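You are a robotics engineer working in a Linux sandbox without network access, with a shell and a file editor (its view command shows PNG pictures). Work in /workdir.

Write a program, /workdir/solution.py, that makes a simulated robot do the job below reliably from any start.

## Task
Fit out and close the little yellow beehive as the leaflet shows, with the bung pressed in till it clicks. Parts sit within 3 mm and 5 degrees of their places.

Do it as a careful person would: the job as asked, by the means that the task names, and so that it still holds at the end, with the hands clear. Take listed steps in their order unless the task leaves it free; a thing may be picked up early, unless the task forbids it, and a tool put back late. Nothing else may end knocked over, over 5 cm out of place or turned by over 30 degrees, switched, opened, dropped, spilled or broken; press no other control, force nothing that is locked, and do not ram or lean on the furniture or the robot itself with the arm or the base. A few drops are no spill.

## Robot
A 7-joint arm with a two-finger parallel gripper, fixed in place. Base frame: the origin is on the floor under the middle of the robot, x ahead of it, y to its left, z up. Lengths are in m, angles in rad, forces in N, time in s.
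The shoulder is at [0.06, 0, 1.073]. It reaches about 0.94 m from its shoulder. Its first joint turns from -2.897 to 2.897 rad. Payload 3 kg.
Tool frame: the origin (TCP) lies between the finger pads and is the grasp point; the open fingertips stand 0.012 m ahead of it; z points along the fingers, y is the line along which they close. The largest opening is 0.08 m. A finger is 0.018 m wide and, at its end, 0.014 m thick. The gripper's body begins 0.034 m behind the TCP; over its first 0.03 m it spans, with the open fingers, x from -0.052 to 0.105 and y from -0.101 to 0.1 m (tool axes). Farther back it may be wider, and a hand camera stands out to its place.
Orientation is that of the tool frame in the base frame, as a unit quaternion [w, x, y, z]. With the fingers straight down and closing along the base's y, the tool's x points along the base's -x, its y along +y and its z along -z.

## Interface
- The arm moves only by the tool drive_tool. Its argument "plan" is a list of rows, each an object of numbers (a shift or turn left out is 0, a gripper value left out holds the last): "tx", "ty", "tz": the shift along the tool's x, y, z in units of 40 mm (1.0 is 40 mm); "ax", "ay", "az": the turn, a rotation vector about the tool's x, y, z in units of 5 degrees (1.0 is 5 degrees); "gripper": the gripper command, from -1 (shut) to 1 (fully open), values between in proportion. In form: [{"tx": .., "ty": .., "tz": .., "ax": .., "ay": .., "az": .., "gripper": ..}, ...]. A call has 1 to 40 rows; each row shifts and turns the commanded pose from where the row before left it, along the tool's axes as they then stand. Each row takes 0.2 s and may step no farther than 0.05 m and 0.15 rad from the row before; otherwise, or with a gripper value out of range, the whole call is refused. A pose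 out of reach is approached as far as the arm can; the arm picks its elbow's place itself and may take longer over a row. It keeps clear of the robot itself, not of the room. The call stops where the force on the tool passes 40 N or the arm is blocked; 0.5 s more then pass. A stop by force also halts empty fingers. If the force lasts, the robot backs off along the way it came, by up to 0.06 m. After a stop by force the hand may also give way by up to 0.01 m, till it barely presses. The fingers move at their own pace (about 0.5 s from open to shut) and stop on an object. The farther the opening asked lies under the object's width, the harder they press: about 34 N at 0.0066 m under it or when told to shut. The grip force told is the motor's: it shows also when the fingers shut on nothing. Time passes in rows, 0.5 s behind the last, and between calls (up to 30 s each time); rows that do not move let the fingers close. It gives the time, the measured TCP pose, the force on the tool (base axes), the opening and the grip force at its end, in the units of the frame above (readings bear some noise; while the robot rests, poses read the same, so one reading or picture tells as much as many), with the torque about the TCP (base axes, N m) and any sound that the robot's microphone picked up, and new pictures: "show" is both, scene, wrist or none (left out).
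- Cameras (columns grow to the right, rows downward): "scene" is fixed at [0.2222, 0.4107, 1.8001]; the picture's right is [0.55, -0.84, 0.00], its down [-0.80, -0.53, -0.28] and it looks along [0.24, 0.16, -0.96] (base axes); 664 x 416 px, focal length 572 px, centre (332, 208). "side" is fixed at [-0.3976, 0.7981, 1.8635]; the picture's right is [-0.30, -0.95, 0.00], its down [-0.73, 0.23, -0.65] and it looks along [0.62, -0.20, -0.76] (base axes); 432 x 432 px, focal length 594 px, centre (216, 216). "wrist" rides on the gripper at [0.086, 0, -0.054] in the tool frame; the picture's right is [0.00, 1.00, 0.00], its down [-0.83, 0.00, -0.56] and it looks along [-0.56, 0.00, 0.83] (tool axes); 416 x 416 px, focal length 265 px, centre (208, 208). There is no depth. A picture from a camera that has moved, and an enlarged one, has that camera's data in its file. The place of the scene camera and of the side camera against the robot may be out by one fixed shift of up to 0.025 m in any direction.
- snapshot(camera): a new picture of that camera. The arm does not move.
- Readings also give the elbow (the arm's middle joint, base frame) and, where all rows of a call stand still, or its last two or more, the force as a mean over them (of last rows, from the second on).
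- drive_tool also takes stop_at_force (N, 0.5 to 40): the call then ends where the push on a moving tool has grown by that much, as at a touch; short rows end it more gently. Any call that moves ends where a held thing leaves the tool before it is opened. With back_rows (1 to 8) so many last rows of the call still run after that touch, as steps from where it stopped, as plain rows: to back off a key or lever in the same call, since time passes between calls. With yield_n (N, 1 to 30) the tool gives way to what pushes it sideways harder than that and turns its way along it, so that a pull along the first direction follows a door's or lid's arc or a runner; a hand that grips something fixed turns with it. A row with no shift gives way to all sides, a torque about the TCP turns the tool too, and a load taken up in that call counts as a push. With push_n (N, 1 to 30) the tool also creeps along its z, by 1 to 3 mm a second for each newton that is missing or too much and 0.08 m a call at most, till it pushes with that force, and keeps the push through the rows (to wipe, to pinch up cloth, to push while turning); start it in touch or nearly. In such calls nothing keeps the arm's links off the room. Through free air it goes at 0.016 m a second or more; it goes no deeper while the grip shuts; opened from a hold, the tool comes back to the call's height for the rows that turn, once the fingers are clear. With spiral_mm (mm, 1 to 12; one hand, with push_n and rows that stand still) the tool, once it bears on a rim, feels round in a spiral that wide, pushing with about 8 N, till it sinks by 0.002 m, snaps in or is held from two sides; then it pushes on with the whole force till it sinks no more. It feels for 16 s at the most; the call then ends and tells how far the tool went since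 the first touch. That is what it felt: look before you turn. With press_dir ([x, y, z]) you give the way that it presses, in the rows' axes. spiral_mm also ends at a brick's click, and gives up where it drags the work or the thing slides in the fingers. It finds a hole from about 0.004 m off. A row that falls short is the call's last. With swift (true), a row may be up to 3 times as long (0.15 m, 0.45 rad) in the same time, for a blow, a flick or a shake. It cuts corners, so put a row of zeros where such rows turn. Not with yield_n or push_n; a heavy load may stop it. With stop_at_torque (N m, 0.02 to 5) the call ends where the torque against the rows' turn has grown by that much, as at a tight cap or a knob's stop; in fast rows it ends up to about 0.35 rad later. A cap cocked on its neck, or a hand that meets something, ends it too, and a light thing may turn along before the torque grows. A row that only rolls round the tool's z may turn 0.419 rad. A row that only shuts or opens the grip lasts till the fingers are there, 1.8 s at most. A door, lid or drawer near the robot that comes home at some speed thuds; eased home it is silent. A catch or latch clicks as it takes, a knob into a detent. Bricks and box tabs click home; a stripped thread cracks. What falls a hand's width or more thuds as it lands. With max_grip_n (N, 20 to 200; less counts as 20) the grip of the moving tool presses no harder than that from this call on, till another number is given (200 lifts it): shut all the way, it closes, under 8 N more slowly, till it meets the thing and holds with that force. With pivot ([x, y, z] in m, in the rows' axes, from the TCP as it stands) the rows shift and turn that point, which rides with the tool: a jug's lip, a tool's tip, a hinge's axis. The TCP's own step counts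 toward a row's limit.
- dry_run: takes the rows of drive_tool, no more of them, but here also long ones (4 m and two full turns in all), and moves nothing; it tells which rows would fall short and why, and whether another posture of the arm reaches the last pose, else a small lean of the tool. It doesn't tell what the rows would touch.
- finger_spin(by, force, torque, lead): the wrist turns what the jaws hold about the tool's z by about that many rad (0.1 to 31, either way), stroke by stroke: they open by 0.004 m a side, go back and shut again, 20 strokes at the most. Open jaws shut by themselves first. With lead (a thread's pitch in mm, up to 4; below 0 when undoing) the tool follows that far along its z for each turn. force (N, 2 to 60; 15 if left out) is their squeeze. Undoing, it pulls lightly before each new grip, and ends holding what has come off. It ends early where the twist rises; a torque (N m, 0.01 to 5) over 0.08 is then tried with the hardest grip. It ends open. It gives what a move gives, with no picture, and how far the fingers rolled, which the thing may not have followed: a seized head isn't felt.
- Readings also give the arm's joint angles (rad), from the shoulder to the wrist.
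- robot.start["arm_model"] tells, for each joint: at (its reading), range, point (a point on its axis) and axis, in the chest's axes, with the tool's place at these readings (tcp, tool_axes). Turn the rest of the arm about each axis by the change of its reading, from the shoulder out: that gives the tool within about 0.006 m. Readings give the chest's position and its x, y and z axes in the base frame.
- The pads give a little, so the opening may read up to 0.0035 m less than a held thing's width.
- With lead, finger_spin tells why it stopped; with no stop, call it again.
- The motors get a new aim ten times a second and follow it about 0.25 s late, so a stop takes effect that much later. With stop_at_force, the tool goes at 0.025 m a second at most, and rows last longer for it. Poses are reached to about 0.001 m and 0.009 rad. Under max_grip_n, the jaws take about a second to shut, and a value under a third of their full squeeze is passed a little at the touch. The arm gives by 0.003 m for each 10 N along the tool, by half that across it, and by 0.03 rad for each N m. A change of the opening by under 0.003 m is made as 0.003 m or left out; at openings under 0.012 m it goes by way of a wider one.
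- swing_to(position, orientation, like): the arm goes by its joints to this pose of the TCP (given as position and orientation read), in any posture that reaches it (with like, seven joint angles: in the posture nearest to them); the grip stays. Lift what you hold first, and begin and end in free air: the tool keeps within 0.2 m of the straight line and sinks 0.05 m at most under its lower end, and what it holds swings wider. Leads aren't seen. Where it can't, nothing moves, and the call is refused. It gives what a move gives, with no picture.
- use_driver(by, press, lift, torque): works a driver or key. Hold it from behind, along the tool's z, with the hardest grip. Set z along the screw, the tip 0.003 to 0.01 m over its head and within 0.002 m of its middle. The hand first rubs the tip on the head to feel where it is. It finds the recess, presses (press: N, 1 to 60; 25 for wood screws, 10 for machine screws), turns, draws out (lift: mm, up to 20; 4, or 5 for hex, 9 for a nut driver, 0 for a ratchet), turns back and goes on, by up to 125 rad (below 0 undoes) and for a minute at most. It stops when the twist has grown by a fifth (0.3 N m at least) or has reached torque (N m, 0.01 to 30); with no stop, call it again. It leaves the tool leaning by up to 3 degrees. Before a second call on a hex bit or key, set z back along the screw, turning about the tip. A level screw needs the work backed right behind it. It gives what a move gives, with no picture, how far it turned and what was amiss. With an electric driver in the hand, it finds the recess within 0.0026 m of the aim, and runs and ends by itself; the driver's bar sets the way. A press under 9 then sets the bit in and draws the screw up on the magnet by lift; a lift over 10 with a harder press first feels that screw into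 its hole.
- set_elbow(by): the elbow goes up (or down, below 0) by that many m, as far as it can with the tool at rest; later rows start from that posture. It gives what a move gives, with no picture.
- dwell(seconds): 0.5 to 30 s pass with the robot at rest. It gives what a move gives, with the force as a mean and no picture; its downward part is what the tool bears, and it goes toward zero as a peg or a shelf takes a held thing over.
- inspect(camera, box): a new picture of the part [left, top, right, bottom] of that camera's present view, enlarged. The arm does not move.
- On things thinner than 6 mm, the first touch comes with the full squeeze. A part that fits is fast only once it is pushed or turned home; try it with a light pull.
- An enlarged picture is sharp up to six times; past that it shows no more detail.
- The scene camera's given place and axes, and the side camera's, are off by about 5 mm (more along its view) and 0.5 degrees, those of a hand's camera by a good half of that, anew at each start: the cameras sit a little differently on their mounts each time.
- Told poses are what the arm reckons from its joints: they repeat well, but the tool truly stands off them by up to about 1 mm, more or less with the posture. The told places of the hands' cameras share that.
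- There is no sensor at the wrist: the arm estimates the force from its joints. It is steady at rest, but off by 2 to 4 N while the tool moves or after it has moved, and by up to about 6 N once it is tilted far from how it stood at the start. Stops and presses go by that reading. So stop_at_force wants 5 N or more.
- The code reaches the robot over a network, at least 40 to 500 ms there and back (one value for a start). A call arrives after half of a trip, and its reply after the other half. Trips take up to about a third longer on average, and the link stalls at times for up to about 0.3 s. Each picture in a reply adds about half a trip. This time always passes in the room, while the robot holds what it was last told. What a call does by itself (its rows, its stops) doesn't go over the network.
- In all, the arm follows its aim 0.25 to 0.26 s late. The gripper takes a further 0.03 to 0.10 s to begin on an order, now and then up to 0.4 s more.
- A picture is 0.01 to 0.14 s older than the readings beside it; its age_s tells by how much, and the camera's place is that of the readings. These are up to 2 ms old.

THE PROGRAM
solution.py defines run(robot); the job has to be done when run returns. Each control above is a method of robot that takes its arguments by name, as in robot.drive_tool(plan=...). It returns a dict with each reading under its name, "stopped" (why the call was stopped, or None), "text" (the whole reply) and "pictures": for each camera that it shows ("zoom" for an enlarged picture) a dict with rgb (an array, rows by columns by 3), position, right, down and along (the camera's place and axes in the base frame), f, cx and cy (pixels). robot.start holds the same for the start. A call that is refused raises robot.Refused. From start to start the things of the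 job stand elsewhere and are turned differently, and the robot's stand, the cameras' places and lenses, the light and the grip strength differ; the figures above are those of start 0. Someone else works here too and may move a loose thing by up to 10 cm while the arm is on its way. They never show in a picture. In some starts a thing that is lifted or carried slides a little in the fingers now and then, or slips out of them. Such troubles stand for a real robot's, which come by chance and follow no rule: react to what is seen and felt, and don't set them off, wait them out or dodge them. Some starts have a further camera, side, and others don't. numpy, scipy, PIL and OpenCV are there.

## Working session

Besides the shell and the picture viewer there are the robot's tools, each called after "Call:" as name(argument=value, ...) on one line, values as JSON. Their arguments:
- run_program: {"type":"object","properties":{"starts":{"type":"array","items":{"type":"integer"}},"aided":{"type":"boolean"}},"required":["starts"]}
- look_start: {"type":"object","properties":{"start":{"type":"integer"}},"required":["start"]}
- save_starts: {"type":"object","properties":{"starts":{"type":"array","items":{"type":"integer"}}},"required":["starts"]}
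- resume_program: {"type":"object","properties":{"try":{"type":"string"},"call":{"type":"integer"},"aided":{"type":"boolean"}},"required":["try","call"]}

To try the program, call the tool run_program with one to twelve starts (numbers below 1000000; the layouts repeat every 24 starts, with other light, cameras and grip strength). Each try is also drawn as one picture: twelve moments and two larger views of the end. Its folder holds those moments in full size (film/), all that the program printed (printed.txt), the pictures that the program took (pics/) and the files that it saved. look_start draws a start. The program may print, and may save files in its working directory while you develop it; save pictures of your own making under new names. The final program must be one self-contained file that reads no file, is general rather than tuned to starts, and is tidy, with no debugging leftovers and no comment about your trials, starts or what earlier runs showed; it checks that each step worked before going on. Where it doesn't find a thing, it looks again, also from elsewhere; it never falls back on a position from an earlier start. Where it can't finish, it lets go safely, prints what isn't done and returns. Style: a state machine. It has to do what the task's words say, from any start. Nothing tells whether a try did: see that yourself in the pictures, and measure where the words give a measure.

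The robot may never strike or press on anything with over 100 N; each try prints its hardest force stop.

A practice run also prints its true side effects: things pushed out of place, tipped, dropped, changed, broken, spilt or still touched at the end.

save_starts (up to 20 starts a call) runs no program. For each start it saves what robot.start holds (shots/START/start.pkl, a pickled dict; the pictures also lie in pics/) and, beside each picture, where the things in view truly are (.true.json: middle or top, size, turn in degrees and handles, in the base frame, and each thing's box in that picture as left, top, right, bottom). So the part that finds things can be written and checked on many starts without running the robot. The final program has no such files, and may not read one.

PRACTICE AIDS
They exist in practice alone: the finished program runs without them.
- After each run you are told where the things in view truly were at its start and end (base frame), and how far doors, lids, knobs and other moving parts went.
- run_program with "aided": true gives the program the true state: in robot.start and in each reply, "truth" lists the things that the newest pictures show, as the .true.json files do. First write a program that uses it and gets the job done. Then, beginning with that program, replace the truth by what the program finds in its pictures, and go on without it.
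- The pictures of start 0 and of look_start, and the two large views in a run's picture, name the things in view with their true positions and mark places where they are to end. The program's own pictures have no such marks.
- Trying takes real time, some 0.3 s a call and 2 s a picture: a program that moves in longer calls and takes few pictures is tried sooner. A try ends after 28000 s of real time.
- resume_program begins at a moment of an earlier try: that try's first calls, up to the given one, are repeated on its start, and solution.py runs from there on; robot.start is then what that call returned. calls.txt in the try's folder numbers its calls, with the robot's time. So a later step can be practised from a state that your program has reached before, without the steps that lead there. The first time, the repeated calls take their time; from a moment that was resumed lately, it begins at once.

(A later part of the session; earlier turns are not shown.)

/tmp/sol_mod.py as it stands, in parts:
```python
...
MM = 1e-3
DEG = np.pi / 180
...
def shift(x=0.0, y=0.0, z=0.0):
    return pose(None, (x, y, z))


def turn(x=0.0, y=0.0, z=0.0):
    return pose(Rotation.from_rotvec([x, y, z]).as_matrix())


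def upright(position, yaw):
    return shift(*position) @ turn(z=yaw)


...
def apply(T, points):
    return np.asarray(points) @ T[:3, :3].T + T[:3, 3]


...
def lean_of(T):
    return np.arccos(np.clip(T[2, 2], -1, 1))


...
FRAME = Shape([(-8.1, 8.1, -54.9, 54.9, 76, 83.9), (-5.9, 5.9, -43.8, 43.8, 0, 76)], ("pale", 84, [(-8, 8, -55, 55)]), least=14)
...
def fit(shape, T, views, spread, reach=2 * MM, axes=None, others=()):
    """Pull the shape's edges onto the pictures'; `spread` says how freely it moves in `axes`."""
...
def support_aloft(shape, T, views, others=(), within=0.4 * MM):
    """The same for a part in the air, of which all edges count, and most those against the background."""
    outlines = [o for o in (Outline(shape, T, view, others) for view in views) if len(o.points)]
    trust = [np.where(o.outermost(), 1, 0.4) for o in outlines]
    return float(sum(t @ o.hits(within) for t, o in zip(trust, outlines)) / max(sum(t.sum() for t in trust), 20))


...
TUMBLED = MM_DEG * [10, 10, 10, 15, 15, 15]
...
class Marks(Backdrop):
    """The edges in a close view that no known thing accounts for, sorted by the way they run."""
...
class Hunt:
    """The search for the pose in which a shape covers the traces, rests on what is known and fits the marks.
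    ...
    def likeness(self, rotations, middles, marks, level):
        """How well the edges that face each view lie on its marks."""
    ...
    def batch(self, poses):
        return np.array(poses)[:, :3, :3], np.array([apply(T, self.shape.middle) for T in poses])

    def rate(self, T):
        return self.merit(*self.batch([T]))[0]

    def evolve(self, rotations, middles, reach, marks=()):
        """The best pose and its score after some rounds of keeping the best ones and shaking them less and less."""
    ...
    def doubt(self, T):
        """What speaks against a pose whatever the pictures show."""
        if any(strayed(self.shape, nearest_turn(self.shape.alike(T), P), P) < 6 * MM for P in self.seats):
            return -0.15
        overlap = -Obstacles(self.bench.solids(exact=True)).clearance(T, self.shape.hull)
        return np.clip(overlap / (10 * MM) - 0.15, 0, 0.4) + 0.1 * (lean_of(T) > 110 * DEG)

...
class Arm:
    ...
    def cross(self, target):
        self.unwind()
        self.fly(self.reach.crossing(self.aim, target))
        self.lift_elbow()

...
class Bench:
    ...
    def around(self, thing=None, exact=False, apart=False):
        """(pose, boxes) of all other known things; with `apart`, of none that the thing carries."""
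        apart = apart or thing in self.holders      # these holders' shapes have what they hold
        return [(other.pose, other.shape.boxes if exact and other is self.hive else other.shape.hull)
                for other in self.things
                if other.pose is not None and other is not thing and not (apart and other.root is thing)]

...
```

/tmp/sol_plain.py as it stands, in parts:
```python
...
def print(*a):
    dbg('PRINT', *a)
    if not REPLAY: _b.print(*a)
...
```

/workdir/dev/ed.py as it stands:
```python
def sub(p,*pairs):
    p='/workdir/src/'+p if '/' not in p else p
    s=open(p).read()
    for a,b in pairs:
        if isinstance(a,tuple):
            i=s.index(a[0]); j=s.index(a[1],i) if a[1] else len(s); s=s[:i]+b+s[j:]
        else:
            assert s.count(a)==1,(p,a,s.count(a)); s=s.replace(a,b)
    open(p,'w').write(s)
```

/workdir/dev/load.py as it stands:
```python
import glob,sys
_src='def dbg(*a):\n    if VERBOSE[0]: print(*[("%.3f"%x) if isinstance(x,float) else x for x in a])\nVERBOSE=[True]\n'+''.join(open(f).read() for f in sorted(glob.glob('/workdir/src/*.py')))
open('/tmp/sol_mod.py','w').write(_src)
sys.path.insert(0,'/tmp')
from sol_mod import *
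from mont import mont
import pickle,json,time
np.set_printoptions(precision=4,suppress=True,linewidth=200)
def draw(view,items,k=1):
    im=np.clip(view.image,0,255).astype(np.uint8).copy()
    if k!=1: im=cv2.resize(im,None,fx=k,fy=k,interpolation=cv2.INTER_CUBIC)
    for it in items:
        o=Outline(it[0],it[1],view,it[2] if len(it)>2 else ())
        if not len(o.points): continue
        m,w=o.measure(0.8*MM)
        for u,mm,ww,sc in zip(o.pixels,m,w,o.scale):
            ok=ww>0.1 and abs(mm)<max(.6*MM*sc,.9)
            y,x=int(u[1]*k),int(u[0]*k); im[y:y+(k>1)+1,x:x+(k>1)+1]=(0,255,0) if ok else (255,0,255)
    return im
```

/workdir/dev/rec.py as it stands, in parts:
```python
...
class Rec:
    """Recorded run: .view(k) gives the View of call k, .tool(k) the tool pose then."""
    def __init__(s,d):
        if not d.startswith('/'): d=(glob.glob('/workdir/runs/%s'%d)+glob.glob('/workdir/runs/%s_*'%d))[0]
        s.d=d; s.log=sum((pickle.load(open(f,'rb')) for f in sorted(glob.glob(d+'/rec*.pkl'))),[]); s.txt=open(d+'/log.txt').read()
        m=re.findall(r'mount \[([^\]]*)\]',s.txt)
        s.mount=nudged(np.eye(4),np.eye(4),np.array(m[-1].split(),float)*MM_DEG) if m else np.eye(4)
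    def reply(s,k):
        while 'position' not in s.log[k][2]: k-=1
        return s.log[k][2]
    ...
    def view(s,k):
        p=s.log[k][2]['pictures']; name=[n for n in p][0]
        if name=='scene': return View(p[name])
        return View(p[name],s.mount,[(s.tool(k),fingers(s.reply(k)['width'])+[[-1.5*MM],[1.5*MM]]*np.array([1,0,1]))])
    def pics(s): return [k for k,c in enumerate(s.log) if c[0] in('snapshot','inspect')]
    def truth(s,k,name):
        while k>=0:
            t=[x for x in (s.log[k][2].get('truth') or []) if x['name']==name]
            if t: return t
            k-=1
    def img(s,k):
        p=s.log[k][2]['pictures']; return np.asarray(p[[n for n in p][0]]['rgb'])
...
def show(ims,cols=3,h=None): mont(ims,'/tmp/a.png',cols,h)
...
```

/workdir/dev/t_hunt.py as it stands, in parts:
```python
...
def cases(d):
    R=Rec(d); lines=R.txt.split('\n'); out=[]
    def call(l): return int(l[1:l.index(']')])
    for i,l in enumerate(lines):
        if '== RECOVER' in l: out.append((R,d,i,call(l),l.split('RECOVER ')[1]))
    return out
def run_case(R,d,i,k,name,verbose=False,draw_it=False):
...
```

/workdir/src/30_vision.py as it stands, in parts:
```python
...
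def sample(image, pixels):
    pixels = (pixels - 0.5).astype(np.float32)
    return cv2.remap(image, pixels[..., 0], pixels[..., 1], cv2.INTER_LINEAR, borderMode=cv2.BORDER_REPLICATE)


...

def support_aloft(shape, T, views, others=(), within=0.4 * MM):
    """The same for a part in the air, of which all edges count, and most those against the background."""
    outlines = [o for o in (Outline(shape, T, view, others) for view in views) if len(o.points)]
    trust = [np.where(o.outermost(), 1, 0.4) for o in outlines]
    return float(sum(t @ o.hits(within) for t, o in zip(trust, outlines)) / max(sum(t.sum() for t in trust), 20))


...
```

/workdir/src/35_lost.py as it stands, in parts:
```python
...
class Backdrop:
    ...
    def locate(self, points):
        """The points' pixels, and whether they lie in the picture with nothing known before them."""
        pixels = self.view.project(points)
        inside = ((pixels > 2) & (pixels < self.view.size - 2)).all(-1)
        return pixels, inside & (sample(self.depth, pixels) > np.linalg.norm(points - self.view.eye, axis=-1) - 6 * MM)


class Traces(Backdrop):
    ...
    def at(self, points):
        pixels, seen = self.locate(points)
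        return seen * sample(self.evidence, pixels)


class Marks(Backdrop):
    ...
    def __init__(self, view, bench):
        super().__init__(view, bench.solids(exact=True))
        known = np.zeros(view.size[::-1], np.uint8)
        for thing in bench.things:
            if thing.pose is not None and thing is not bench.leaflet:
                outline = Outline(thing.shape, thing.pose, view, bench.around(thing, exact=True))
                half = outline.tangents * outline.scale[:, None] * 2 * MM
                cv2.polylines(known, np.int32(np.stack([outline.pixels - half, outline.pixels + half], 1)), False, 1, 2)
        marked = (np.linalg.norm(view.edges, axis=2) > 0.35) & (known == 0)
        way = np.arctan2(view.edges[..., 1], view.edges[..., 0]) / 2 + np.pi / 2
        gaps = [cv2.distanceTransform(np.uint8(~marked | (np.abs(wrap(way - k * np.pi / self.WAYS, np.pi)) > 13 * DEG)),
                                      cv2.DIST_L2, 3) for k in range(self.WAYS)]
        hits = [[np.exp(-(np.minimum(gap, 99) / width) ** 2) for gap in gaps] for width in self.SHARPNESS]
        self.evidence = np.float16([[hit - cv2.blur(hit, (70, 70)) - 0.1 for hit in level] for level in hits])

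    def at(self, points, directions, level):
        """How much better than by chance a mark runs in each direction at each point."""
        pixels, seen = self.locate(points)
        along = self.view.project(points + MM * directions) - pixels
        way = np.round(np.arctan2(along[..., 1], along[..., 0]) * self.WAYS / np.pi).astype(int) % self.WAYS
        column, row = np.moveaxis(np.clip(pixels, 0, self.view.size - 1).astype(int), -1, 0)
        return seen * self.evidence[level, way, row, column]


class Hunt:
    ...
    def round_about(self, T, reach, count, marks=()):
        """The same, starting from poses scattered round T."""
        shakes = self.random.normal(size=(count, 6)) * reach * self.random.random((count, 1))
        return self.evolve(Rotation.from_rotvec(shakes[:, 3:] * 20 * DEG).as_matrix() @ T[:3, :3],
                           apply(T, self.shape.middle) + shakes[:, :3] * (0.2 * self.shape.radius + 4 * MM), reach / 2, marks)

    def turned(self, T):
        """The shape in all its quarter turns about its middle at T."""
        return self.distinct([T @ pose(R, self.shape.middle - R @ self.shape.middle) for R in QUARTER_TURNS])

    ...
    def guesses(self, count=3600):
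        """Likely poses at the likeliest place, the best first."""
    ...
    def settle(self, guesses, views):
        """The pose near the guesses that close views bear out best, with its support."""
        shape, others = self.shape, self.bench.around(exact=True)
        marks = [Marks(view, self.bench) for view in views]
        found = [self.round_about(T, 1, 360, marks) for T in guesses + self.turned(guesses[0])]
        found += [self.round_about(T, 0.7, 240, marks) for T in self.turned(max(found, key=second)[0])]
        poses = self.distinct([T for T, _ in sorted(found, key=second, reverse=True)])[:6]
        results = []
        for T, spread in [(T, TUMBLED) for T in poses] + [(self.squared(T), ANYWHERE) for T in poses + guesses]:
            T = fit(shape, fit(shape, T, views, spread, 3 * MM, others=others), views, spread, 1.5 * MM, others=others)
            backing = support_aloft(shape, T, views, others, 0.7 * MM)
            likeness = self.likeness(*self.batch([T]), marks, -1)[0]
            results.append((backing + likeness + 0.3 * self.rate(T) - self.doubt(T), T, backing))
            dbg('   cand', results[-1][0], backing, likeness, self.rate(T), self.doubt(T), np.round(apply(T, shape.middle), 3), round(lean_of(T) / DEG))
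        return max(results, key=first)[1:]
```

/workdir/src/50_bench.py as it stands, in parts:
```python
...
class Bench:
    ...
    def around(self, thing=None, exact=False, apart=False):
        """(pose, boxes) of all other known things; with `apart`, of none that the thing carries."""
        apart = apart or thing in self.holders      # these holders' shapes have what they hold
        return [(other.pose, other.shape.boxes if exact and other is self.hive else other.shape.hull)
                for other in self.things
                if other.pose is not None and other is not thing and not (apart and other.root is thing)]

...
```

Call:
run_program(starts=[36,38,39,2], aided=true)

```text
start 36: the program ran to its end; ended at 585 s after 259 calls; force stops 0; side effects: none; picture: runs/033_start36/film.png
truly, at the start (base frame, m): comb frame middle [0.67, 0.48, 0.797], turned -50.0 degrees; comb frame middle [0.701, 0.445, 0.797], turned -50.0 degrees; comb frame middle [0.731, 0.409, 0.797], turned -50.0 degrees; comb frame middle [0.762, 0.373, 0.797], turned -50.0 degrees; queen excluder middle [0.544, 0.384, 0.789], turned -58.0 degrees; bee feeder middle [0.629, 0.239, 0.784], turned 93.0 degrees; entrance block middle [0.41, 0.421, 0.751], turned 106.0 degrees; crown board middle [0.363, 0.764, 0.75], turned -45.0 degrees; hive roof middle [0.204, 0.708, 0.768], turned -46.0 degrees; feed hole bung middle [0.764, 0.282, 0.749], turned 17.0 degrees; excluder holder middle [0.546, 0.382, 0.751], turned -58.0 degrees; mating hive body middle [0.479, 0.549, 0.79], turned -45.0 degrees
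truly, at the end (base frame, m): comb frame middle [0.435, 0.619, 0.797], turned -45.0 degrees; comb frame middle [0.459, 0.594, 0.797], turned -45.0 degrees; comb frame middle [0.729, 0.407, 0.846], turned -50.0 degrees; comb frame middle [0.762, 0.373, 0.797], turned -50.0 degrees; queen excluder middle [0.524, 0.529, 0.794], turned -45.0 degrees; bee feeder middle [0.543, 0.511, 0.794], turned 135.0 degrees; entrance block middle [0.41, 0.421, 0.751], turned 106.0 degrees; crown board middle [0.363, 0.764, 0.75], turned -45.0 degrees; hive roof middle [0.204, 0.708, 0.768], turned -46.0 degrees; feed hole bung middle [0.764, 0.282, 0.749], turned 17.0 degrees; frame holder middle [0.716, 0.427, 0.79], turned -49.0 degrees; excluder holder middle [0.546, 0.382, 0.751], turned -58.0 degrees; mating hive body middle [0.479, 0.549, 0.79], turned -45.0 degrees; beehive leaflet middle [0.66, 0.731, 0.873], turned -45.0 degrees
Not done: comb frame 3, comb frame 4, entrance block, crown board, bung, roof

start 38: the program ran to its end; ended at 1000 s after 558 calls; force stops 0; side effects: none; picture: runs/033_start38/film.png
truly, at the start (base frame, m): comb frame middle [0.277, 0.566, 0.797], turned 136.0 degrees; comb frame middle [0.243, 0.599, 0.797], turned 136.0 degrees; comb frame middle [0.209, 0.631, 0.797], turned 136.0 degrees; comb frame middle [0.175, 0.664, 0.797], turned 136.0 degrees; queen excluder middle [0.363, 0.688, 0.789], turned 123.0 degrees; bee feeder middle [0.295, 0.783, 0.784], turned 6.0 degrees; entrance block middle [0.082, 0.547, 0.751], turned 168.0 degrees; crown board middle [0.552, 0.17, 0.75], turned -134.0 degrees; hive roof middle [0.705, 0.339, 0.768], turned 142.0 degrees; feed hole bung middle [0.18, 0.766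, 0.749], turned -132.0 degrees
truly, at the end (base frame, m): comb frame middle [0.485, 0.442, 0.797], turned 135.0 degrees; comb frame middle [0.46, 0.466, 0.797], turned 135.0 degrees; comb frame middle [0.436, 0.491, 0.797], turned 135.0 degrees; comb frame middle [0.412, 0.514, 0.797], turned 135.0 degrees; queen excluder middle [0.394, 0.531, 0.794], turned 135.0 degrees; bee feeder middle [0.375, 0.551, 0.794], turned -44.0 degrees; entrance block middle [0.5, 0.529, 0.761], turned -45.0 degrees; crown board middle [0.427, 0.499, 0.85], turned -45.0 degrees; hive roof middle [0.428, 0.499, 0.858], turned 135.0 degrees; feed hole bung middle [0.427, 0.499, 0.849], turned -132.0 degrees; beehive leaflet middle [0.259, 0.33, 0.873], turned 135.0 degrees; mating hive body middle [0.44, 0.511, 0.79], turned 135.0 degrees; frame holder middle [0.225, 0.616, 0.79], turned 136.0 degrees; excluder holder middle [0.362, 0.69, 0.751], turned 123.0 degrees

start 39: the program ran to its end; ended at 1276 s after 613 calls; force stops 0; side effects: none; picture: runs/033_start39/film.png
truly, at the start (base frame, m): comb frame middle [0.625, 0.445, 0.797], turned -44.0 degrees; comb frame middle [0.658, 0.412, 0.797], turned -44.0 degrees; comb frame middle [0.692, 0.38, 0.797], turned -44.0 degrees; comb frame middle [0.726, 0.347, 0.797], turned -44.0 degrees; queen excluder middle [0.506, 0.35, 0.789], turned -34.0 degrees; bee feeder middle [0.606, 0.265, 0.784], turned -26.0 degrees; entrance block middle [0.39, 0.392, 0.751], turned 141.0 degrees; crown board middle [0.299, 0.763, 0.75], turned -45.0 degrees; hive roof middle [0.173, 0.665, 0.768], turned -50.0 degrees; feed hole bung middle [0.789, 0.302, 0.749], turned -175.0 degrees; mating hive body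 middle [0.443, 0.514, 0.79], turned -45.0 degrees
truly, at the end (base frame, m): comb frame middle [0.399, 0.583, 0.797], turned -45.0 degrees; comb frame middle [0.424, 0.56, 0.797], turned -45.0 degrees; comb frame middle [0.448, 0.535, 0.797], turned -45.0 degrees; comb frame middle [0.471, 0.511, 0.797], turned -45.0 degrees; queen excluder middle [0.489, 0.494, 0.794], turned -45.0 degrees; bee feeder middle [0.507, 0.476, 0.794], turned -45.0 degrees; entrance block middle [0.383, 0.497, 0.761], turned 135.0 degrees; crown board middle [0.454, 0.526, 0.85], turned -45.0 degrees; hive roof middle [0.455, 0.527, 0.858], turned -45.0 degrees; feed hole bung middle [0.454, 0.526, 0.849], turned -175.0 degrees; mating hive body middle [0.443, 0.514, 0.79], turned -45.0 degrees; excluder holder middle [0.507, 0.35, 0.751], turned -34.0 degrees; beehive leaflet middle [0.611, 0.71, 0.873], turned -45.0 degrees; frame holder middle [0.675, 0.396, 0.79], turned -44.0 degrees

start 2: the program ran to its end; ended at 884 s after 531 calls; force stops 0; side effects: none; picture: runs/033_start2/film.png
truly, at the start (base frame, m): comb frame middle [0.656, 0.488, 0.797], turned -47.0 degrees; comb frame middle [0.688, 0.453, 0.797], turned -47.0 degrees; comb frame middle [0.72, 0.419, 0.797], turned -47.0 degrees; comb frame middle [0.752, 0.385, 0.797], turned -47.0 degrees; queen excluder middle [0.545, 0.382, 0.789], turned -50.0 degrees; bee feeder middle [0.596, 0.326, 0.784], turned -46.0 degrees; entrance block middle [0.596, 0.224, 0.751], turned 74.0 degrees; crown board middle [0.338, 0.772, 0.75], turned -49.0 degrees; hive roof middle [0.207, 0.678, 0.768], turned -47.0 degrees; feed hole bung middle [0.649, 0.289, 0.749], turned 29.0 degrees
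truly, at the end (base frame, m): comb frame middle [0.434, 0.619, 0.797], turned -45.0 degrees; comb frame middle [0.458, 0.595, 0.797], turned -45.0 degrees; comb frame middle [0.482, 0.571, 0.797], turned -45.0 degrees; comb frame middle [0.507, 0.547, 0.797], turned -45.0 degrees; queen excluder middle [0.524, 0.529, 0.794], turned -45.0 degrees; bee feeder middle [0.543, 0.511, 0.794], turned -45.0 degrees; entrance block middle [0.418, 0.533, 0.761], turned 135.0 degrees; crown board middle [0.492, 0.562, 0.85], turned -45.0 degrees; hive roof middle [0.491, 0.563, 0.858], turned -45.0 degrees; feed hole bung middle [0.492, 0.562, 0.849], turned 28.0 degrees; mating hive body middle [0.478, 0.55, 0.79], turned -45.0 degrees; excluder holder middle [0.546, 0.38, 0.751], turned -50.0 degrees; beehive leaflet middle [0.66, 0.731, 0.873], turned -45.0 degrees; frame holder middle [0.704, 0.436, 0.79], turned -47.0 degrees
```

```bash
cd /workdir/dev; python ev.py 033; ./rng 033_start36 205 260 140 | grep -v cand
```

```text
033_start2 532 OK  1.4 0.7 0.7 0.3 0.3 0.3 0.7 1.5 1.5 0.6 HELD1@48 INSERT FAILED@57 HELD1@463 OFFSEAT!@487
033_start36 260 BAD 0.3 1.0 68.0 34.0 0.3 0.7 111.1/29 259.8 403.0 335.2 SLIPPED@234 FOUND!@250 FOUND!@257 PRINT@257
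033_start38 559 OK  0.8 1.3 0.3 1.2 0.3 1.2 0.3 0.8 0.8 1.1 REVIEW feeder 0@26 INSERT FAILED@60 INSERT FAILED@75 OFFSEAT!@403 FOUND!@418
033_start39 614 OK  0.8 1.0 0.3 0.8 1.1 0.3 0.7 1.9 1.9 0.9 thud@79 SLIPPED@79 FOUND!@94 UNREACHED!@337 SEARCH@337 UNREACHED!@351 SEARCH@351 UNREACHED!@352 BLOCKED@352 SEARCH@353 UNREACHED!@367 SEARCH@367 FOUND!@383 FOUND!@389 HELD1@412 HELD1@545 OFFSEAT!@573
[208] follow hive body 0.954 [ 0.6 -0.2 -0.4 0 0 -0.1] seen 0.570
[208] CHECK comb frame 2 1.000 [ 0 -0.4 0.1 0 0 0.1] rival 0.997 [ 1.4 -0.4 2.9 -0.2 0.3 0.1]
[208] == GLANCE comb frame 3
[214] == CHOOSE comb frame 3
[214] plan 0.885 [0 -0.8 80.1] tilt 8 entry [0 0 0. 0 0 0.] drop 0.000
[217] find hive body False 0.560
[219] follow frame holder 0.747 [ 0.2 0 -0.2 0 0. 0 ] seen 0.766
[219] follow comb frame 3 1.000 [ 0 0. 0 0 0. -0.] seen 0.640
[221] follow frame holder 0.777 [-0.3 0 0.3 0 0. 0 ] seen 0.580
[221] follow comb frame 3 0.972 [0 0 0 0 0 -0.] seen 0.640
[232] shut 15.100 [ 0.62 -0.78 0.39 0.19 0.21 0.38] [-1.4 -0.5 0.6]
[234] STOP stopped in row 9: the held thing left the tool; the commanded pose is now the measured one [0.7321, 0.408, 0.9431] [-1.2, -0.3, -
[234] SLIPPED [277. 62. 122.]
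[234] == SLIPPED comb frame 3
[235] == RECOVER comb frame 3
[242] HUNT comb frame 3 [[[0.64303, 0.76584, 0.00126, 0.73264], [-0.76582, 0.64302, -0.00624, 0.40904], [-0.00559, 0.00305, 0.99998, 0.86297
[250] FOUND! 0.264 0.041 [276.7 61.7 19.9 -0.1 0.1 -4.9] middle [0.732 0.4089 0.8024] lean 0.090
[252] follow crown board 0.986 [-0.9 0.8 -0.1 0 0. -0.1] seen 0.330
[257] FOUND! 0.936 0.050 [211.4 260.5 13.2 8.4 -80. -10. ] middle [0.7977 0.6248 0.7613] lean 80.402
[257] == CHOOSE comb frame 3
[257] == MAKE_ROOM comb frame 3
[257] == GIVE_UP comb frame 3
[257] PRINT Not done: comb frame 3, comb frame 4, entrance block, crown board, bung, roof
[257] == FINISH comb frame 3
[259] cpu 80.638
```

```bash
cd /workdir/dev; cat > t_x.py <<'E'
from rec import *
r=Rec('033_start36'); ks=[k for k in r.pics() if k>234]
for k in (233,234,235,236,237): print(k,r.log[k][0],r.reply(k)['position'],r.reply(k)['width'],r.reply(k)['force'],[(t['centre'],t['tilt']) for t in r.truth(k,'comb frame') if t['centre'][0]>0.7])
print(ks)
show([cv2.resize(r.img(k),(400,400)) for k in ks[:8]],4,400)
E
python t_x.py;  ./rng 033_start39 325 392 140 | grep -v cand
```

```text
233 drive_tool [0.7314, 0.4082, 0.8563] 0.0151 [-1.0, 0.8, -0.3] [([0.731, 0.409, 0.818], 0), ([0.762, 0.373, 0.797], 0)]
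234 drive_tool [0.7321, 0.408, 0.9431] 0.0 [-1.2, -0.3, -1.1] [([0.729, 0.407, 0.846], 40), ([0.762, 0.373, 0.797], 0)]
235 drive_tool [0.7322, 0.4075, 1.0035] 0.0 [-1.4, -0.9, -0.1] [([0.729, 0.407, 0.846], 40), ([0.762, 0.373, 0.797], 0)]
236 drive_tool [0.7313, 0.4081, 1.1232] 0.0 [0.1, -0.3, 1.2] [([0.729, 0.407, 0.846], 40), ([0.762, 0.373, 0.797], 0)]
237 drive_tool [0.4841, 0.5502, 1.1234] 0.0 [-1.1, 0.2, 1.3] [([0.729, 0.407, 0.846], 40), ([0.762, 0.373, 0.797], 0)]
[239, 242, 245, 248, 250, 252, 254, 257, 259]
[331] == CHOOSE entrance block
[331] plan 1.933 [0 -5.5 24. ] tilt 36 entry [0 0 0 0. 0 0.] drop 0.000
[336] follow entrance block 1.000 [ 0.1 -0.2 0.1 0 0 0.7] seen 1.000
[337] UNREACHED! row 18 (row 18: joint 6 at its end (1 is at the shoulder); short by 0.003 m and 0.0 rad)
[337] == SEARCH entrance block
[340] find entrance block True 0.902
[340] == GLANCE entrance block
[345] == CHOOSE entrance block
[345] plan 1.942 [0 -5.5 24. ] tilt 36 entry [0 0 0 0. 0 0.] drop 0.000
[350] follow entrance block 1.000 [-0.3 0.2 0.1 0 0 0.5] seen 1.000
[351] UNREACHED! row 19 (row 19: joint 6 at its end (1 is at the shoulder); short by 0.006 m and 0.0 rad)
[351] == SEARCH entrance block
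[352] UNREACHED! row 8 (row 8: the arm can't take that pose from this posture; short by 0.018 m and 0.0 rad)
[352] BLOCKED
[352] == BACK_OFF entrance block
[353] == SEARCH entrance block
[356] find entrance block True 0.906
[356] == GLANCE entrance block
[361] == CHOOSE entrance block
[361] plan 1.945 [0 -5.5 24. ] tilt 36 entry [0 0 0 0. 0 0.] drop 0.000
[366] follow entrance block 1.000 [ 0.2 0.3 0.1 0 0 0.2] seen 1.000
[367] UNREACHED! row 20 (row 20: joint 6 at its end (1 is at the shoulder); short by 0.005 m and 0.0 rad)
[367] == SEARCH entrance block
[370] find entrance block True 0.912
[370] == RECOVER entrance block
[376] HUNT entrance block [[[0.77579, 0.63099, 1e-05, 0.3902], [-0.63099, 0.77579, 1e-05, 0.39183], [-0.0, -1e-05, 1.0, 0.73973]], [[0.70591
[380] follow crown board 0.993 [-0.2 -0.4 -0.3 0 0. 0 ] seen 0.903
[383] follow crown board 0.993 [ 0.2 -0.4 -0.1 0 0. 0 ] seen 0.937
[383] FOUND! 0.283 0.159 [-176.1 -74.8 68.3 27.5 -89.4 -33.4] middle [0.2714 0.6067 0.8076] lean 91.802
[387] follow crown board 0.995 [-1.5 -0.1 0.2 0 0 -0.1] seen 0.411
[389] FOUND! 0.857 0.170 [ 48.5 -141.7 -0.7 -0.5 0.2 6.1] middle [0.3899 0.392 0.7503] lean 0.560
[389] == CHOOSE entrance block
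[389] plan 1.999 [0 -6.8 23.8] tilt 27 entry [0 0 0 0. 0 0.] drop 0.000
[391] find frame holder False 0.560
```

View /tmp/a.png

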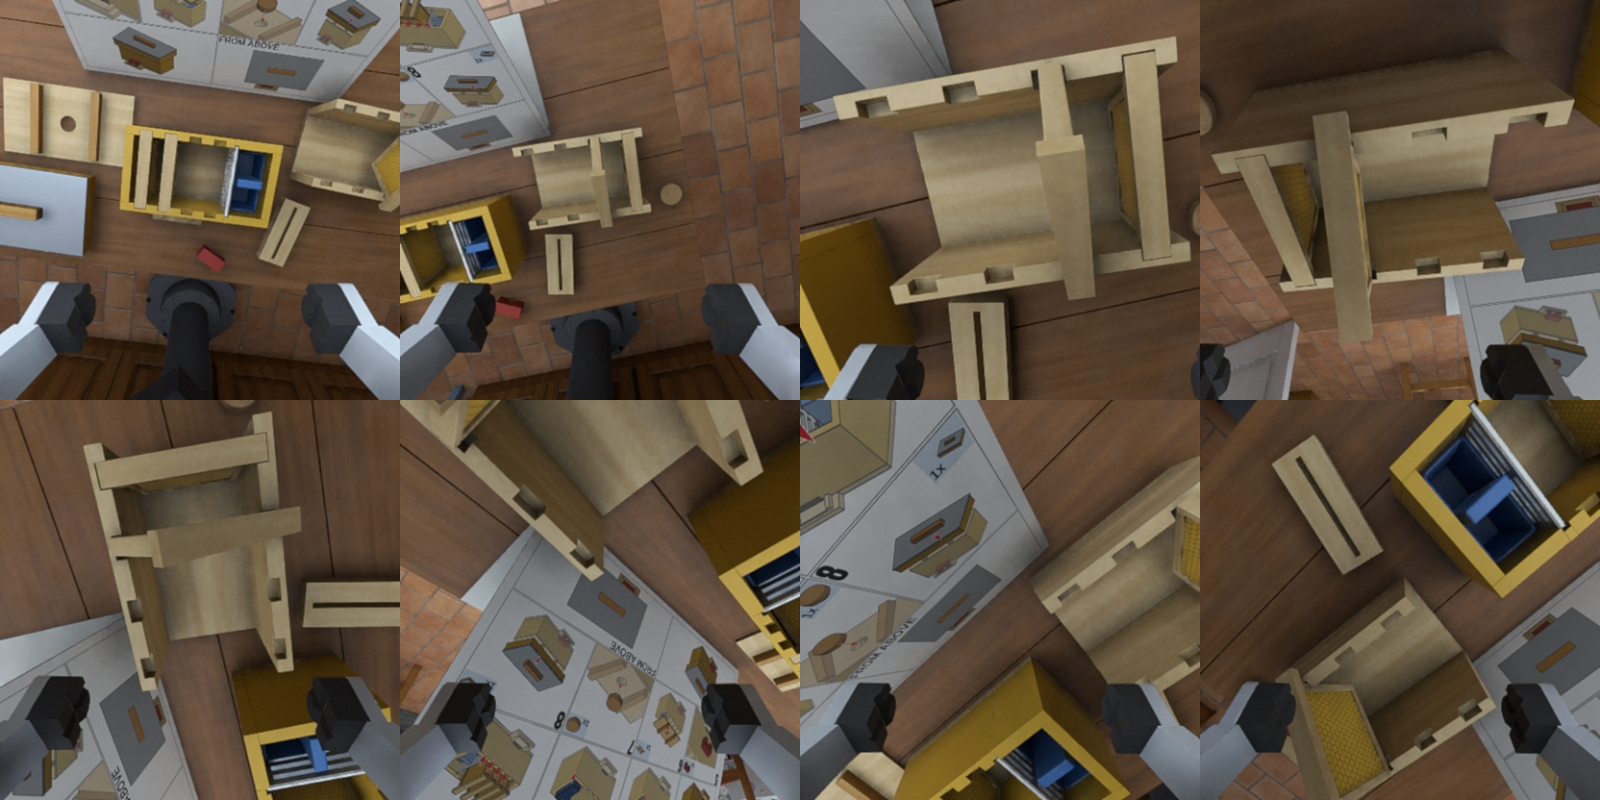

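```bash
cd /workdir/dev; cat t_hunt.py; grep -c "HUNT" ../runs/*/log.txt | grep -v ":0" | sed 's/..\/runs\///; s/\/log.txt//' | tr '\n' ' '; du -sh ../runs; df -h /workdir | tail -1
```

```text
from rec import *
NAME={'queen excluder':'queen excluder','feeder':'bee feeder','entrance block':'entrance block','crown board':'crown board','bung':'feed hole bung','roof':'hive roof'}
def cases(d):
    R=Rec(d); lines=R.txt.split('\n'); out=[]
    def call(l): return int(l[1:l.index(']')])
    for i,l in enumerate(lines):
        if '== RECOVER' in l: out.append((R,d,i,call(l),l.split('RECOVER ')[1]))
    return out
def run_case(R,d,i,k,name,verbose=False,draw_it=False):
    lines=R.txt.split('\n'); call=lambda l:int(l[1:l.index(']')])
    gs=max(j for j in range(i) if ' STATE ' in lines[j]); P=R.pics()
    gl=[p for p in P if p<=call(lines[gs])][-2:]
    b=bench_at(d,k); part=[t for t in b.things if t.name==name][0]; former=part.pose
    st=[s for s in leaflet_steps(b) if s.part is part]
    h=[l for l in lines[i:] if ' HUNT ' in l]
    if h: expected=[pose(Rotation.from_matrix(np.array(T)[:,:3]).as_matrix(),np.array(T)[:,3]) for T in eval(h[0][h[0].index('[[['):])]
    else: expected=[former,st[0].goal]
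    f=[l for l in lines[i:] if 'FOUND!' in l]
    after=[p for p in P if p>k][:2]; close=[p for p in P if after[1]<p<=(call(f[0]) if f else 10**6)][:3]
    b.lodge(part,None,None); t=time.time()
    traces=[Traces(R.view(a),R.view(c),b.solids(exact=True),(former,part.shape.hull)) for a,c in zip(gl,after)]
    hunt=Hunt(part.shape,traces,b,expected); t1=time.time(); G=hunt.guesses(); t2=time.time()
    views=[R.view(c) for c in close]
    for v in views:
        if b.follow(b.topmost(b.hive),v,(8,8,0,0,0,3),BENEATH) if distance(apply(G[0],part.shape.middle)[None],b.hive.pose,HIVE.hull)[0]<.05 and False else 0: pass
    VERBOSE[0]=verbose; T,backing=hunt.settle(G,views); VERBOSE[0]=False
    mid=apply(T,part.shape.middle)
    tr=None
    for kk in (close[-1],after[1]):
        ts=R.truth(kk,NAME.get(name,'comb frame' if 'comb' in name else name))
        if ts:
            known=[apply(t.pose,t.shape.middle) for t in b.things if t.shape is part.shape and t.pose is not None]
            tr=max(ts,key=lambda t:min([np.linalg.norm(t['centre']-p) for p in known]+[9])); break
    e=lambda T:np.linalg.norm(apply(T,part.shape.middle)-tr['centre'])*1000 if tr else -1
    ln=lean_of(T)/DEG
    ok=tr and e(T)<4 and abs(ln-tr['tilt'])<6
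    print('ok ' if ok else 'BAD',d,k,name[:12],'guess %.0f mm r%.2f'%(e(G[0]),hunt.rate(G[0])),'final %.1f mm lean %d/%s b%.2f r%.2f'%(e(T),ln,tr and tr['tilt'],backing,hunt.rate(T)),'at',np.round(apply(inverse(b.hive.pose),tr['centre'])*1000) if tr else '','t %.0f %.0f %.0f'%(t1-t,t2-t1,time.time()-t2),flush=True)
    if draw_it:
        oth=b.around(exact=True)
        show([np.uint8(np.clip(np.dstack([x.evidence]*3)*180+75,0,255)) for x in traces]+[draw(traces[0].view,[(part.shape,G[0],oth)])]+[draw(v,[(part.shape,T,oth)]) for v in views],3,400)
    return locals()
VERBOSE[0]=False
if __name__=='__main__':
    for a in sys.argv[1:]:
        d,_,k=a.partition(':')
        for c in cases(d):
            if not k or int(k)==c[3]:
                try: run_case(*c,verbose=bool(k),draw_it=bool(k))
                except Exception as e:
                    if k: raise
                    print('ERR',d,c[3],repr(e)[:80])
025_start78:1 026_start24:1 026_start26:2 026_start33:3 026_start35:1 032_start36:1 032_start39:1 033_start36:1 033_start38:1 033_start39:2 2.2G	../runs
/dev/vda        252G  3.7G   78G   5% /
```

```bash
cd /workdir/dev; export OMP_NUM_THREADS=1; (python t_hunt.py 025_start78 026_start24 026_start26 026_start33 > /tmp/h1.txt 2>&1 &) ; python t_hunt.py 026_start35 032_start36 032_start39 033_start36 033_start38 033_start39 > /tmp/h2.txt 2>&1; sleep 20; cat /tmp/h1.txt /tmp/h2.txt; python t_hunt.py 033_start36:235 | tail -1
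```

```text
BAD 025_start78 75 queen exclud guess 25 mm r0.62 final 4.2 mm lean 3/0 b0.82 r0.44 at [47. -0. 55.] t 5 4 17
ok  026_start24 47 queen exclud guess 7 mm r1.31 final 1.6 mm lean 52/52 b0.75 r1.17 at [145.   2.  29.] t 5 4 14
ok  026_start26 91 feeder guess 2 mm r0.98 final 1.0 mm lean 89/90 b0.76 r0.96 at [  49. -177.   20.] t 5 6 23
BAD 026_start26 203 comb frame 1 guess 7 mm r0.31 final 6.3 mm lean 179/178 b0.79 r0.26 at [126.  38.  47.] t 5 4 20
ok  026_start33 43 queen exclud guess 11 mm r1.75 final 0.9 mm lean 91/90 b0.63 r1.67 at [ 105. -172.    2.] t 5 4 13
ok  026_start33 70 queen exclud guess 10 mm r1.74 final 1.2 mm lean 89/90 b0.50 r1.67 at [ 105. -172.    2.] t 5 4 13
ok  026_start33 96 queen exclud guess 11 mm r1.75 final 1.0 mm lean 90/90 b0.59 r1.67 at [ 105. -172.    2.] t 5 4 13
ok  026_start35 81 feeder guess 9 mm r0.75 final 1.0 mm lean 22/22 b0.80 r0.70 at [135. -46.  60.] t 5 7 25
ok  032_start36 133 comb frame 1 guess 98 mm r0.59 final 1.8 mm lean 17/18 b0.71 r0.50 at [129.  -5.  41.] t 5 5 22
ok  032_start39 176 feeder guess 21 mm r0.45 final 0.9 mm lean 0/0 b0.74 r0.42 at [71. -2. 54.] t 5 6 25
BAD 033_start36 235 comb frame 3 guess 59 mm r0.45 final 43.7 mm lean 0/40 b0.27 r0.04 at [276.  58. 105.] t 5 4 22
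ok  033_start38 403 entrance blo guess 4 mm r0.36 final 0.9 mm lean 0/0 b0.66 r0.31 at [-30. -72.  21.] t 5 7 25
ok  033_start39 80 feeder guess 25 mm r0.79 final 0.9 mm lean 0/0 b0.76 r0.70 at [223. -81.  44.] t 5 6 25
BAD 033_start39 370 entrance blo guess 255 mm r0.20 final 251.2 mm lean 88/0 b0.25 r0.17 at [  49. -141.   11.] t 5 7 21
BAD 033_start36 235 comb frame 3 guess 59 mm r0.45 final 43.7 mm lean 0/40 b0.27 r0.04 at [276.  58. 105.] t 5 5 21
```

View /tmp/a.png

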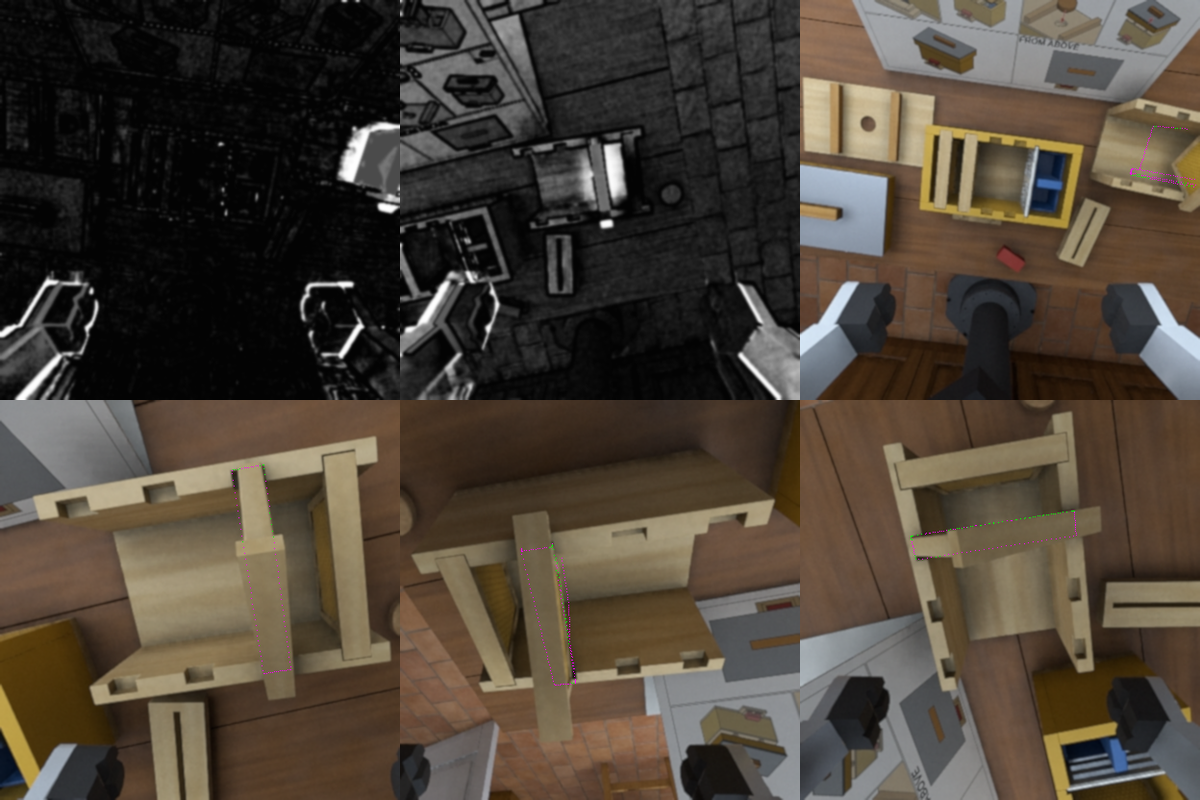

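```bash
cd /workdir/dev; export OMP_NUM_THREADS=1; cat > t_x.py <<'E'
from t_hunt import *
c=[c for c in cases('033_start36') if c[3]==235][0]
Hunt_settle=Hunt.settle
Hunt.settle=lambda s,G,v:(G[0],0)
L=run_case(*c); hunt,b,views,G,tr=[L[k] for k in('hunt','b','views','G','tr')]
marks=[Marks(v,b) for v in views]; oth=b.around(exact=True)
for s in (1,-1):
    T=upright(tr['centre'],np.radians(tr['yaw']))@turn(x=s*40*DEG)@shift(*-FRAME.middle)
    T=fit(FRAME,T,views,TUMBLED,3*MM,others=oth)
    print(s,support_aloft(FRAME,T,views,oth,.7*MM),[round(float(hunt.likeness(*hunt.batch([T]),marks,l)[0]),2) for l in range(5)],hunt.rate(T),hunt.doubt(T))
for g in G: print('guess',np.round((apply(g,FRAME.middle)-tr['centre'])/MM),round(lean_of(g)/DEG),hunt.rate(g))
mid=np.mean([apply(g,FRAME.middle) for g in G],axis=0)
for n in (1200,3600,3600,3600,3600,12000):
    t=time.time()
    T,s=hunt.evolve(Rotation.random(n,random_state=hunt.random).as_matrix(),mid+hunt.random.normal(size=(n,3))*0.35*FRAME.radius,1.3,marks)
    print(n,np.round((apply(T,FRAME.middle)-tr['centre'])/MM),round(lean_of(T)/DEG),round(s,2),round(time.time()-t,1))
E
python t_x.py
```

```text
BAD 033_start36 235 comb frame 3 guess 59 mm r0.45 final 59.4 mm lean 80/40 b0.00 r0.45 at [276.  58. 105.] t 5 5 0
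1 0.8829972395835577 [0.24, 0.28, 0.3, 0.29, 0.26] 0.06832390041683889 0.4
-1 0.25832380642999875 [0.08, 0.07, 0.04, 0.01, -0.01] 0.03544161577064867 0.4
guess [  6.   7. -59.] 81 0.4514670792747133
guess [  5.   9. -59.] 56 0.4502774985444165
guess [  2.   4. -56.] 89 0.44951487827675257
guess [ -2.  10. -68.] 88 0.4235641463279912
guess [ -4.   9. -61.] 84 0.4224620431193536
guess [ -3.   2. -64.] 57 0.4212458059326711
guess [  5.   4. -60.] 69 0.4195494005807373
guess [  5.   6. -71.] 118 0.4158968587305388
guess [  3.   1. -48.] 0 0.01658171220809563
guess [  4.   2. -43.] 0 0.040212717716908056
guess [  3.   1. -48.] 0 0.01658171220809563
1200 [  7.   9. -60.] 101 0.27 1.6
3600 [  7.   8. -59.] 100 0.28 5.1
3600 [ -3.  -2. -73.] 100 0.26 5.0
3600 [  7.   7. -63.] 101 0.25 5.0
3600 [ -2.  -2. -73.] 101 0.26 5.1
12000 [ -8.  -3. -58.] 100 0.27 17.7
```

```bash
cd /workdir/dev; export OMP_NUM_THREADS=1; cat > /tmp/e.py <<'E'
from ed import sub
sub('35_lost.py',
('''        gaps = [cv2.distanceTransform(''','''        runs = np.dstack([np.cos(way), np.sin(way)]) @ view.camera[:3, :2].T
        self.marked, self.planes = marked, np.cross(self.rays, runs)
        gaps = [cv2.distanceTransform('''),
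('''        column, row = np.moveaxis(np.clip(pixels, 0, self.view.size - 1).astype(int), -1, 0)
        return seen * self.evidence[level, way, row, column]
''','''        return seen * self.evidence[(level, way, *self.cells(pixels))]

    def cells(self, pixels):
        return tuple(np.moveaxis(np.clip(pixels, 0, self.view.size - 1).astype(int), -1, 0)[::-1])

    def crossings(self, other, middle, radius):
        """Points and directions of the edges near `middle` that would explain a mark in this view and one in the other."""
        way = middle - self.view.eye
        near = np.argwhere(self.marked & (np.linalg.norm(np.cross(self.rays, way), axis=2) < radius))
        near = tuple(near[::len(near) // 1500 + 1].T)
        depths = np.linalg.norm(way) + np.arange(-radius, radius, MM)
        points = self.view.eye + self.rays[near][:, None] * depths[:, None]
        pixels, seen = other.locate(points)
        directions = np.cross(self.planes[near][:, None], other.planes[other.cells(pixels)])
        length = np.linalg.norm(directions, axis=2)
        keep = seen & other.marked[other.cells(pixels)] & (length > 0.25)
        return np.c_[points[keep], directions[keep] / length[keep, None]]
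'''),
('''    def turned(self, T):''','''    def along_marks(self, middle, marks, count=4800):
        """The same, several times over, starting from poses with an edge of the shape on one that the views agree on."""
        shape, pairs = self.shape, itertools.permutations(marks, 2)
        edges = np.vstack([np.zeros((0, 6))] + [a.crossings(b, middle, 1.5 * shape.radius) for a, b in pairs])
        if len(edges) < 500:
            return
        stretches = edges[:, None, :3] + edges[:, None, 3:] * np.linspace(-0.25, 0.25, 7)[:, None] * shape.radius
        agreed = np.sum([np.sqrt(np.maximum(mark.at(stretches, edges[:, None, 3:], -2).mean(1), 0)) for mark in marks], 0)
        edges = edges[np.argsort(-agreed)[:500]]
        for _ in range(4):
            found, own = self.random.choice(edges, count), self.random.integers(len(shape.points), size=count)
            found[:, 3:] *= self.random.choice([-1, 1], (count, 1))
            rotations = self.rolled(found[:, 3:]) @ self.rolled(shape.tangents[own]).transpose(0, 2, 1)
            middles = found[:, :3] - np.einsum("nij,nj->ni", rotations, shape.points[own] - shape.middle)
            best = np.argsort(-self.likeness(rotations, middles, marks, 1))[:count // 6]
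            yield self.evolve(rotations[best], middles[best], 0.6, marks)

    def rolled(self, directions):
        """Rotations that take x to these directions, each with a roll of its own."""
        sides = np.cross(directions, self.random.normal(size=directions.shape))
        sides /= np.linalg.norm(sides, axis=1, keepdims=True)
        return np.dstack([directions, sides, np.cross(directions, sides)])

    def turned(self, T):'''),
('''        found += [self.round_about(T, 0.7, 240, marks)''','''        found += self.along_marks(apply(guesses[0], shape.middle), marks)
        found += [self.round_about(T, 0.7, 240, marks)'''),
('''backing = support_aloft(shape, T, views, others, 0.7 * MM)''','''backing = support_aloft(shape, T, views, others, 0.7 * MM, 0.08 * len(shape.points) * len(views))'''))
sub('30_vision.py',('''def support_aloft(shape, T, views, others=(), within=0.4 * MM):
    """The same for a part in the air, of which all edges count, and most those against the background."""''',
'''def support_aloft(shape, T, views, others=(), within=0.4 * MM, least=20):
    """The same for a part in the air, of which all edges count, and most those against the background.

    If fewer than `least` of their points can be seen, the rest count as missing.
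    """'''),('sum(t.sum() for t in trust), 20))','sum(t.sum() for t in trust), least))'))
sub('50_bench.py',('''        return [(other.pose, other.shape.boxes if exact and other is self.hive else other.shape.hull)
''','''        notched = [self.hive] + [self.rack] * (thing is None) if exact else []
        return [(other.pose, other.shape.boxes if other in notched else other.shape.hull)
'''))
E
PYTHONPATH=.:$PYTHONPATH python /tmp/e.py; cat > t_x.py <<'E'
from t_hunt import *
for d,k in (('033_start36',235),('026_start26',203),('032_start36',133),('033_start38',403),('026_start35',81),('026_start24',47)):
    c=[c for c in cases(d) if c[3]==k][0]
    Hunt.settle=lambda s,G,v:(G[0],0)
    L=run_case(*c); hunt,b,views,G,tr=[L[k] for k in('hunt','b','views','G','tr')]
    marks=[Marks(v,b) for v in views]; oth=b.around(exact=True); sh=hunt.shape
    t=time.time()
    for T,s in hunt.along_marks(apply(G[0],sh.middle),marks):
        print('   ',np.round((apply(T,sh.middle)-tr['centre'])/MM),round(lean_of(T)/DEG),round(s,2),round(time.time()-t,1))
E
python t_x.py
```

```text
BAD 033_start36 235 comb frame 3 guess 56 mm r0.46 final 55.5 mm lean 52/40 b0.00 r0.46 at [276.  58. 105.] t 6 5 0Traceback (most recent call last):
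  File "/workdir/dev/t_x.py", line 8, in <module>
    for T,s in hunt.along_marks(apply(G[0],sh.middle),marks):
               ~~~~~~~~~~~~~~~~^^^^^^^^^^^^^^^^^^^^^^^^^^^^^
  File "/tmp/sol_mod.py", line 840, in along_marks
    agreed = np.sum([np.sqrt(np.maximum(mark.at(stretches, edges[:, None, 3:], -2).mean(1), 0)) for mark in marks], 0)
                                        ~~~~~~~^^^^^^^^^^^^^^^^^^^^^^^^^^^^^^^^^^^
  File "/tmp/sol_mod.py", line 734, in at
    pixels, seen = self.locate(points)
                   ~~~~~~~~~~~^^^^^^^^
  File "/tmp/sol_mod.py", line 687, in locate
    return pixels, inside & (sample(self.depth, pixels) > np.linalg.norm(points - self.view.eye, axis=-1) - 6 * MM)
                             ~~~~~~^^^^^^^^^^^^^^^^^^^^
  File "/tmp/sol_mod.py", line 351, in sample
    return cv2.remap(image, pixels[..., 0], pixels[..., 1], cv2.INTER_LINEAR, borderMode=cv2.BORDER_REPLICATE)
           ~~~~~~~~~^^^^^^^^^^^^^^^^^^^^^^^^^^^^^^^^^^^^^^^^^^^^^^^^^^^^^^^^^^^^^^^^^^^^^^^^^^^^^^^^^^^^^^^^^^
cv2.error: OpenCV(4.12.0) /io/opencv/modules/imgproc/src/imgwarp.cpp:1713: error: (-215:Assertion failed) dst.cols < SHRT_MAX && dst.rows < SHRT_MAX && src.cols < SHRT_MAX && src.rows < SHRT_MAX in function 'remap'
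```

```bash
cd /workdir/dev; export OMP_NUM_THREADS=1; cat > /tmp/e.py <<'E'
from ed import sub
sub('30_vision.py',('''    pixels = (pixels - 0.5).astype(np.float32)
    return cv2.remap(image, pixels[..., 0], pixels[..., 1], cv2.INTER_LINEAR, borderMode=cv2.BORDER_REPLICATE)
''','''    count, channels = pixels.size // 2, image.shape[2:]
    sheet = np.resize(np.float32(pixels - 0.5), (count // 500 + 1, 500, 2))
    values = cv2.remap(image, sheet, None, cv2.INTER_LINEAR, borderMode=cv2.BORDER_REPLICATE)
    return values.reshape(-1, *channels)[:count].reshape(pixels.shape[:-1] + channels)
'''))
E
PYTHONPATH=.:$PYTHONPATH python /tmp/e.py; python t_x.py
```

```text
BAD 033_start36 235 comb frame 3 guess 56 mm r0.46 final 55.5 mm lean 52/40 b0.00 r0.46 at [276.  58. 105.] t 6 5 0
    [-3. -5.  4.] 51 0.26 2.2
    [ -7.  15. -76.] 71 0.23 3.9
    [-14.  15. -55.] 95 0.21 5.6
    [ -3.  -3. -71.] 104 0.29 7.2
BAD 026_start26 203 comb frame 1 guess 7 mm r0.31 final 7.0 mm lean 179/178 b0.00 r0.31 at [126.  38.  47.] t 6 4 0
    [ 4.  2. -5.] 179 0.62 2.2
    [ 3.  2. -5.] 179 0.65 3.9
    [ 4.  1. -5.] 179 0.62 5.4
    [ 4.  2. -4.] 180 0.67 7.1
BAD 032_start36 133 comb frame 1 guess 98 mm r0.59 final 98.0 mm lean 107/18 b0.00 r0.59 at [129.  -5.  41.] t 6 4 0
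    [-9. -4.  2.] 162 0.34 2.5
    [1. 0. 0.] 18 0.51 4.2
    [-6. -2.  4.] 160 0.34 5.8
    [ 2. -0. -0.] 18 0.55 7.5
BAD 033_start38 403 entrance blo guess 4 mm r0.36 final 4.4 mm lean 6/0 b0.00 r0.36 at [-30. -72.  21.] t 6 6 0
    [ 1. -0.  0.] 2 0.51 2.0
    [ 1.  0. -0.] 1 0.51 3.7
    [ 1. -0.  0.] 3 0.51 5.4
    [ 0.  0. -1.] 2 0.5 7.1
BAD 026_start35 81 feeder guess 9 mm r0.74 final 9.1 mm lean 48/22 b0.00 r0.74 at [135. -46.  60.] t 6 6 0
    [ 0.  0. -0.] 21 0.74 2.4
    [-1.  0. -1.] 22 0.7 4.1
    [-0. -0. -0.] 21 0.72 5.9
    [ 0.  0. -1.] 21 0.72 7.7
BAD 026_start24 47 queen exclud guess 8 mm r1.31 final 8.3 mm lean 119/52 b0.00 r1.31 at [145.   2.  29.] t 6 4 0
    [-1.  0.  1.] 128 0.76 2.1
    [-1.  0. -0.] 128 0.76 3.7
    [-1.  0. -1.] 52 0.79 5.3
    [-1.  0.  0.] 51 0.79 6.9
```

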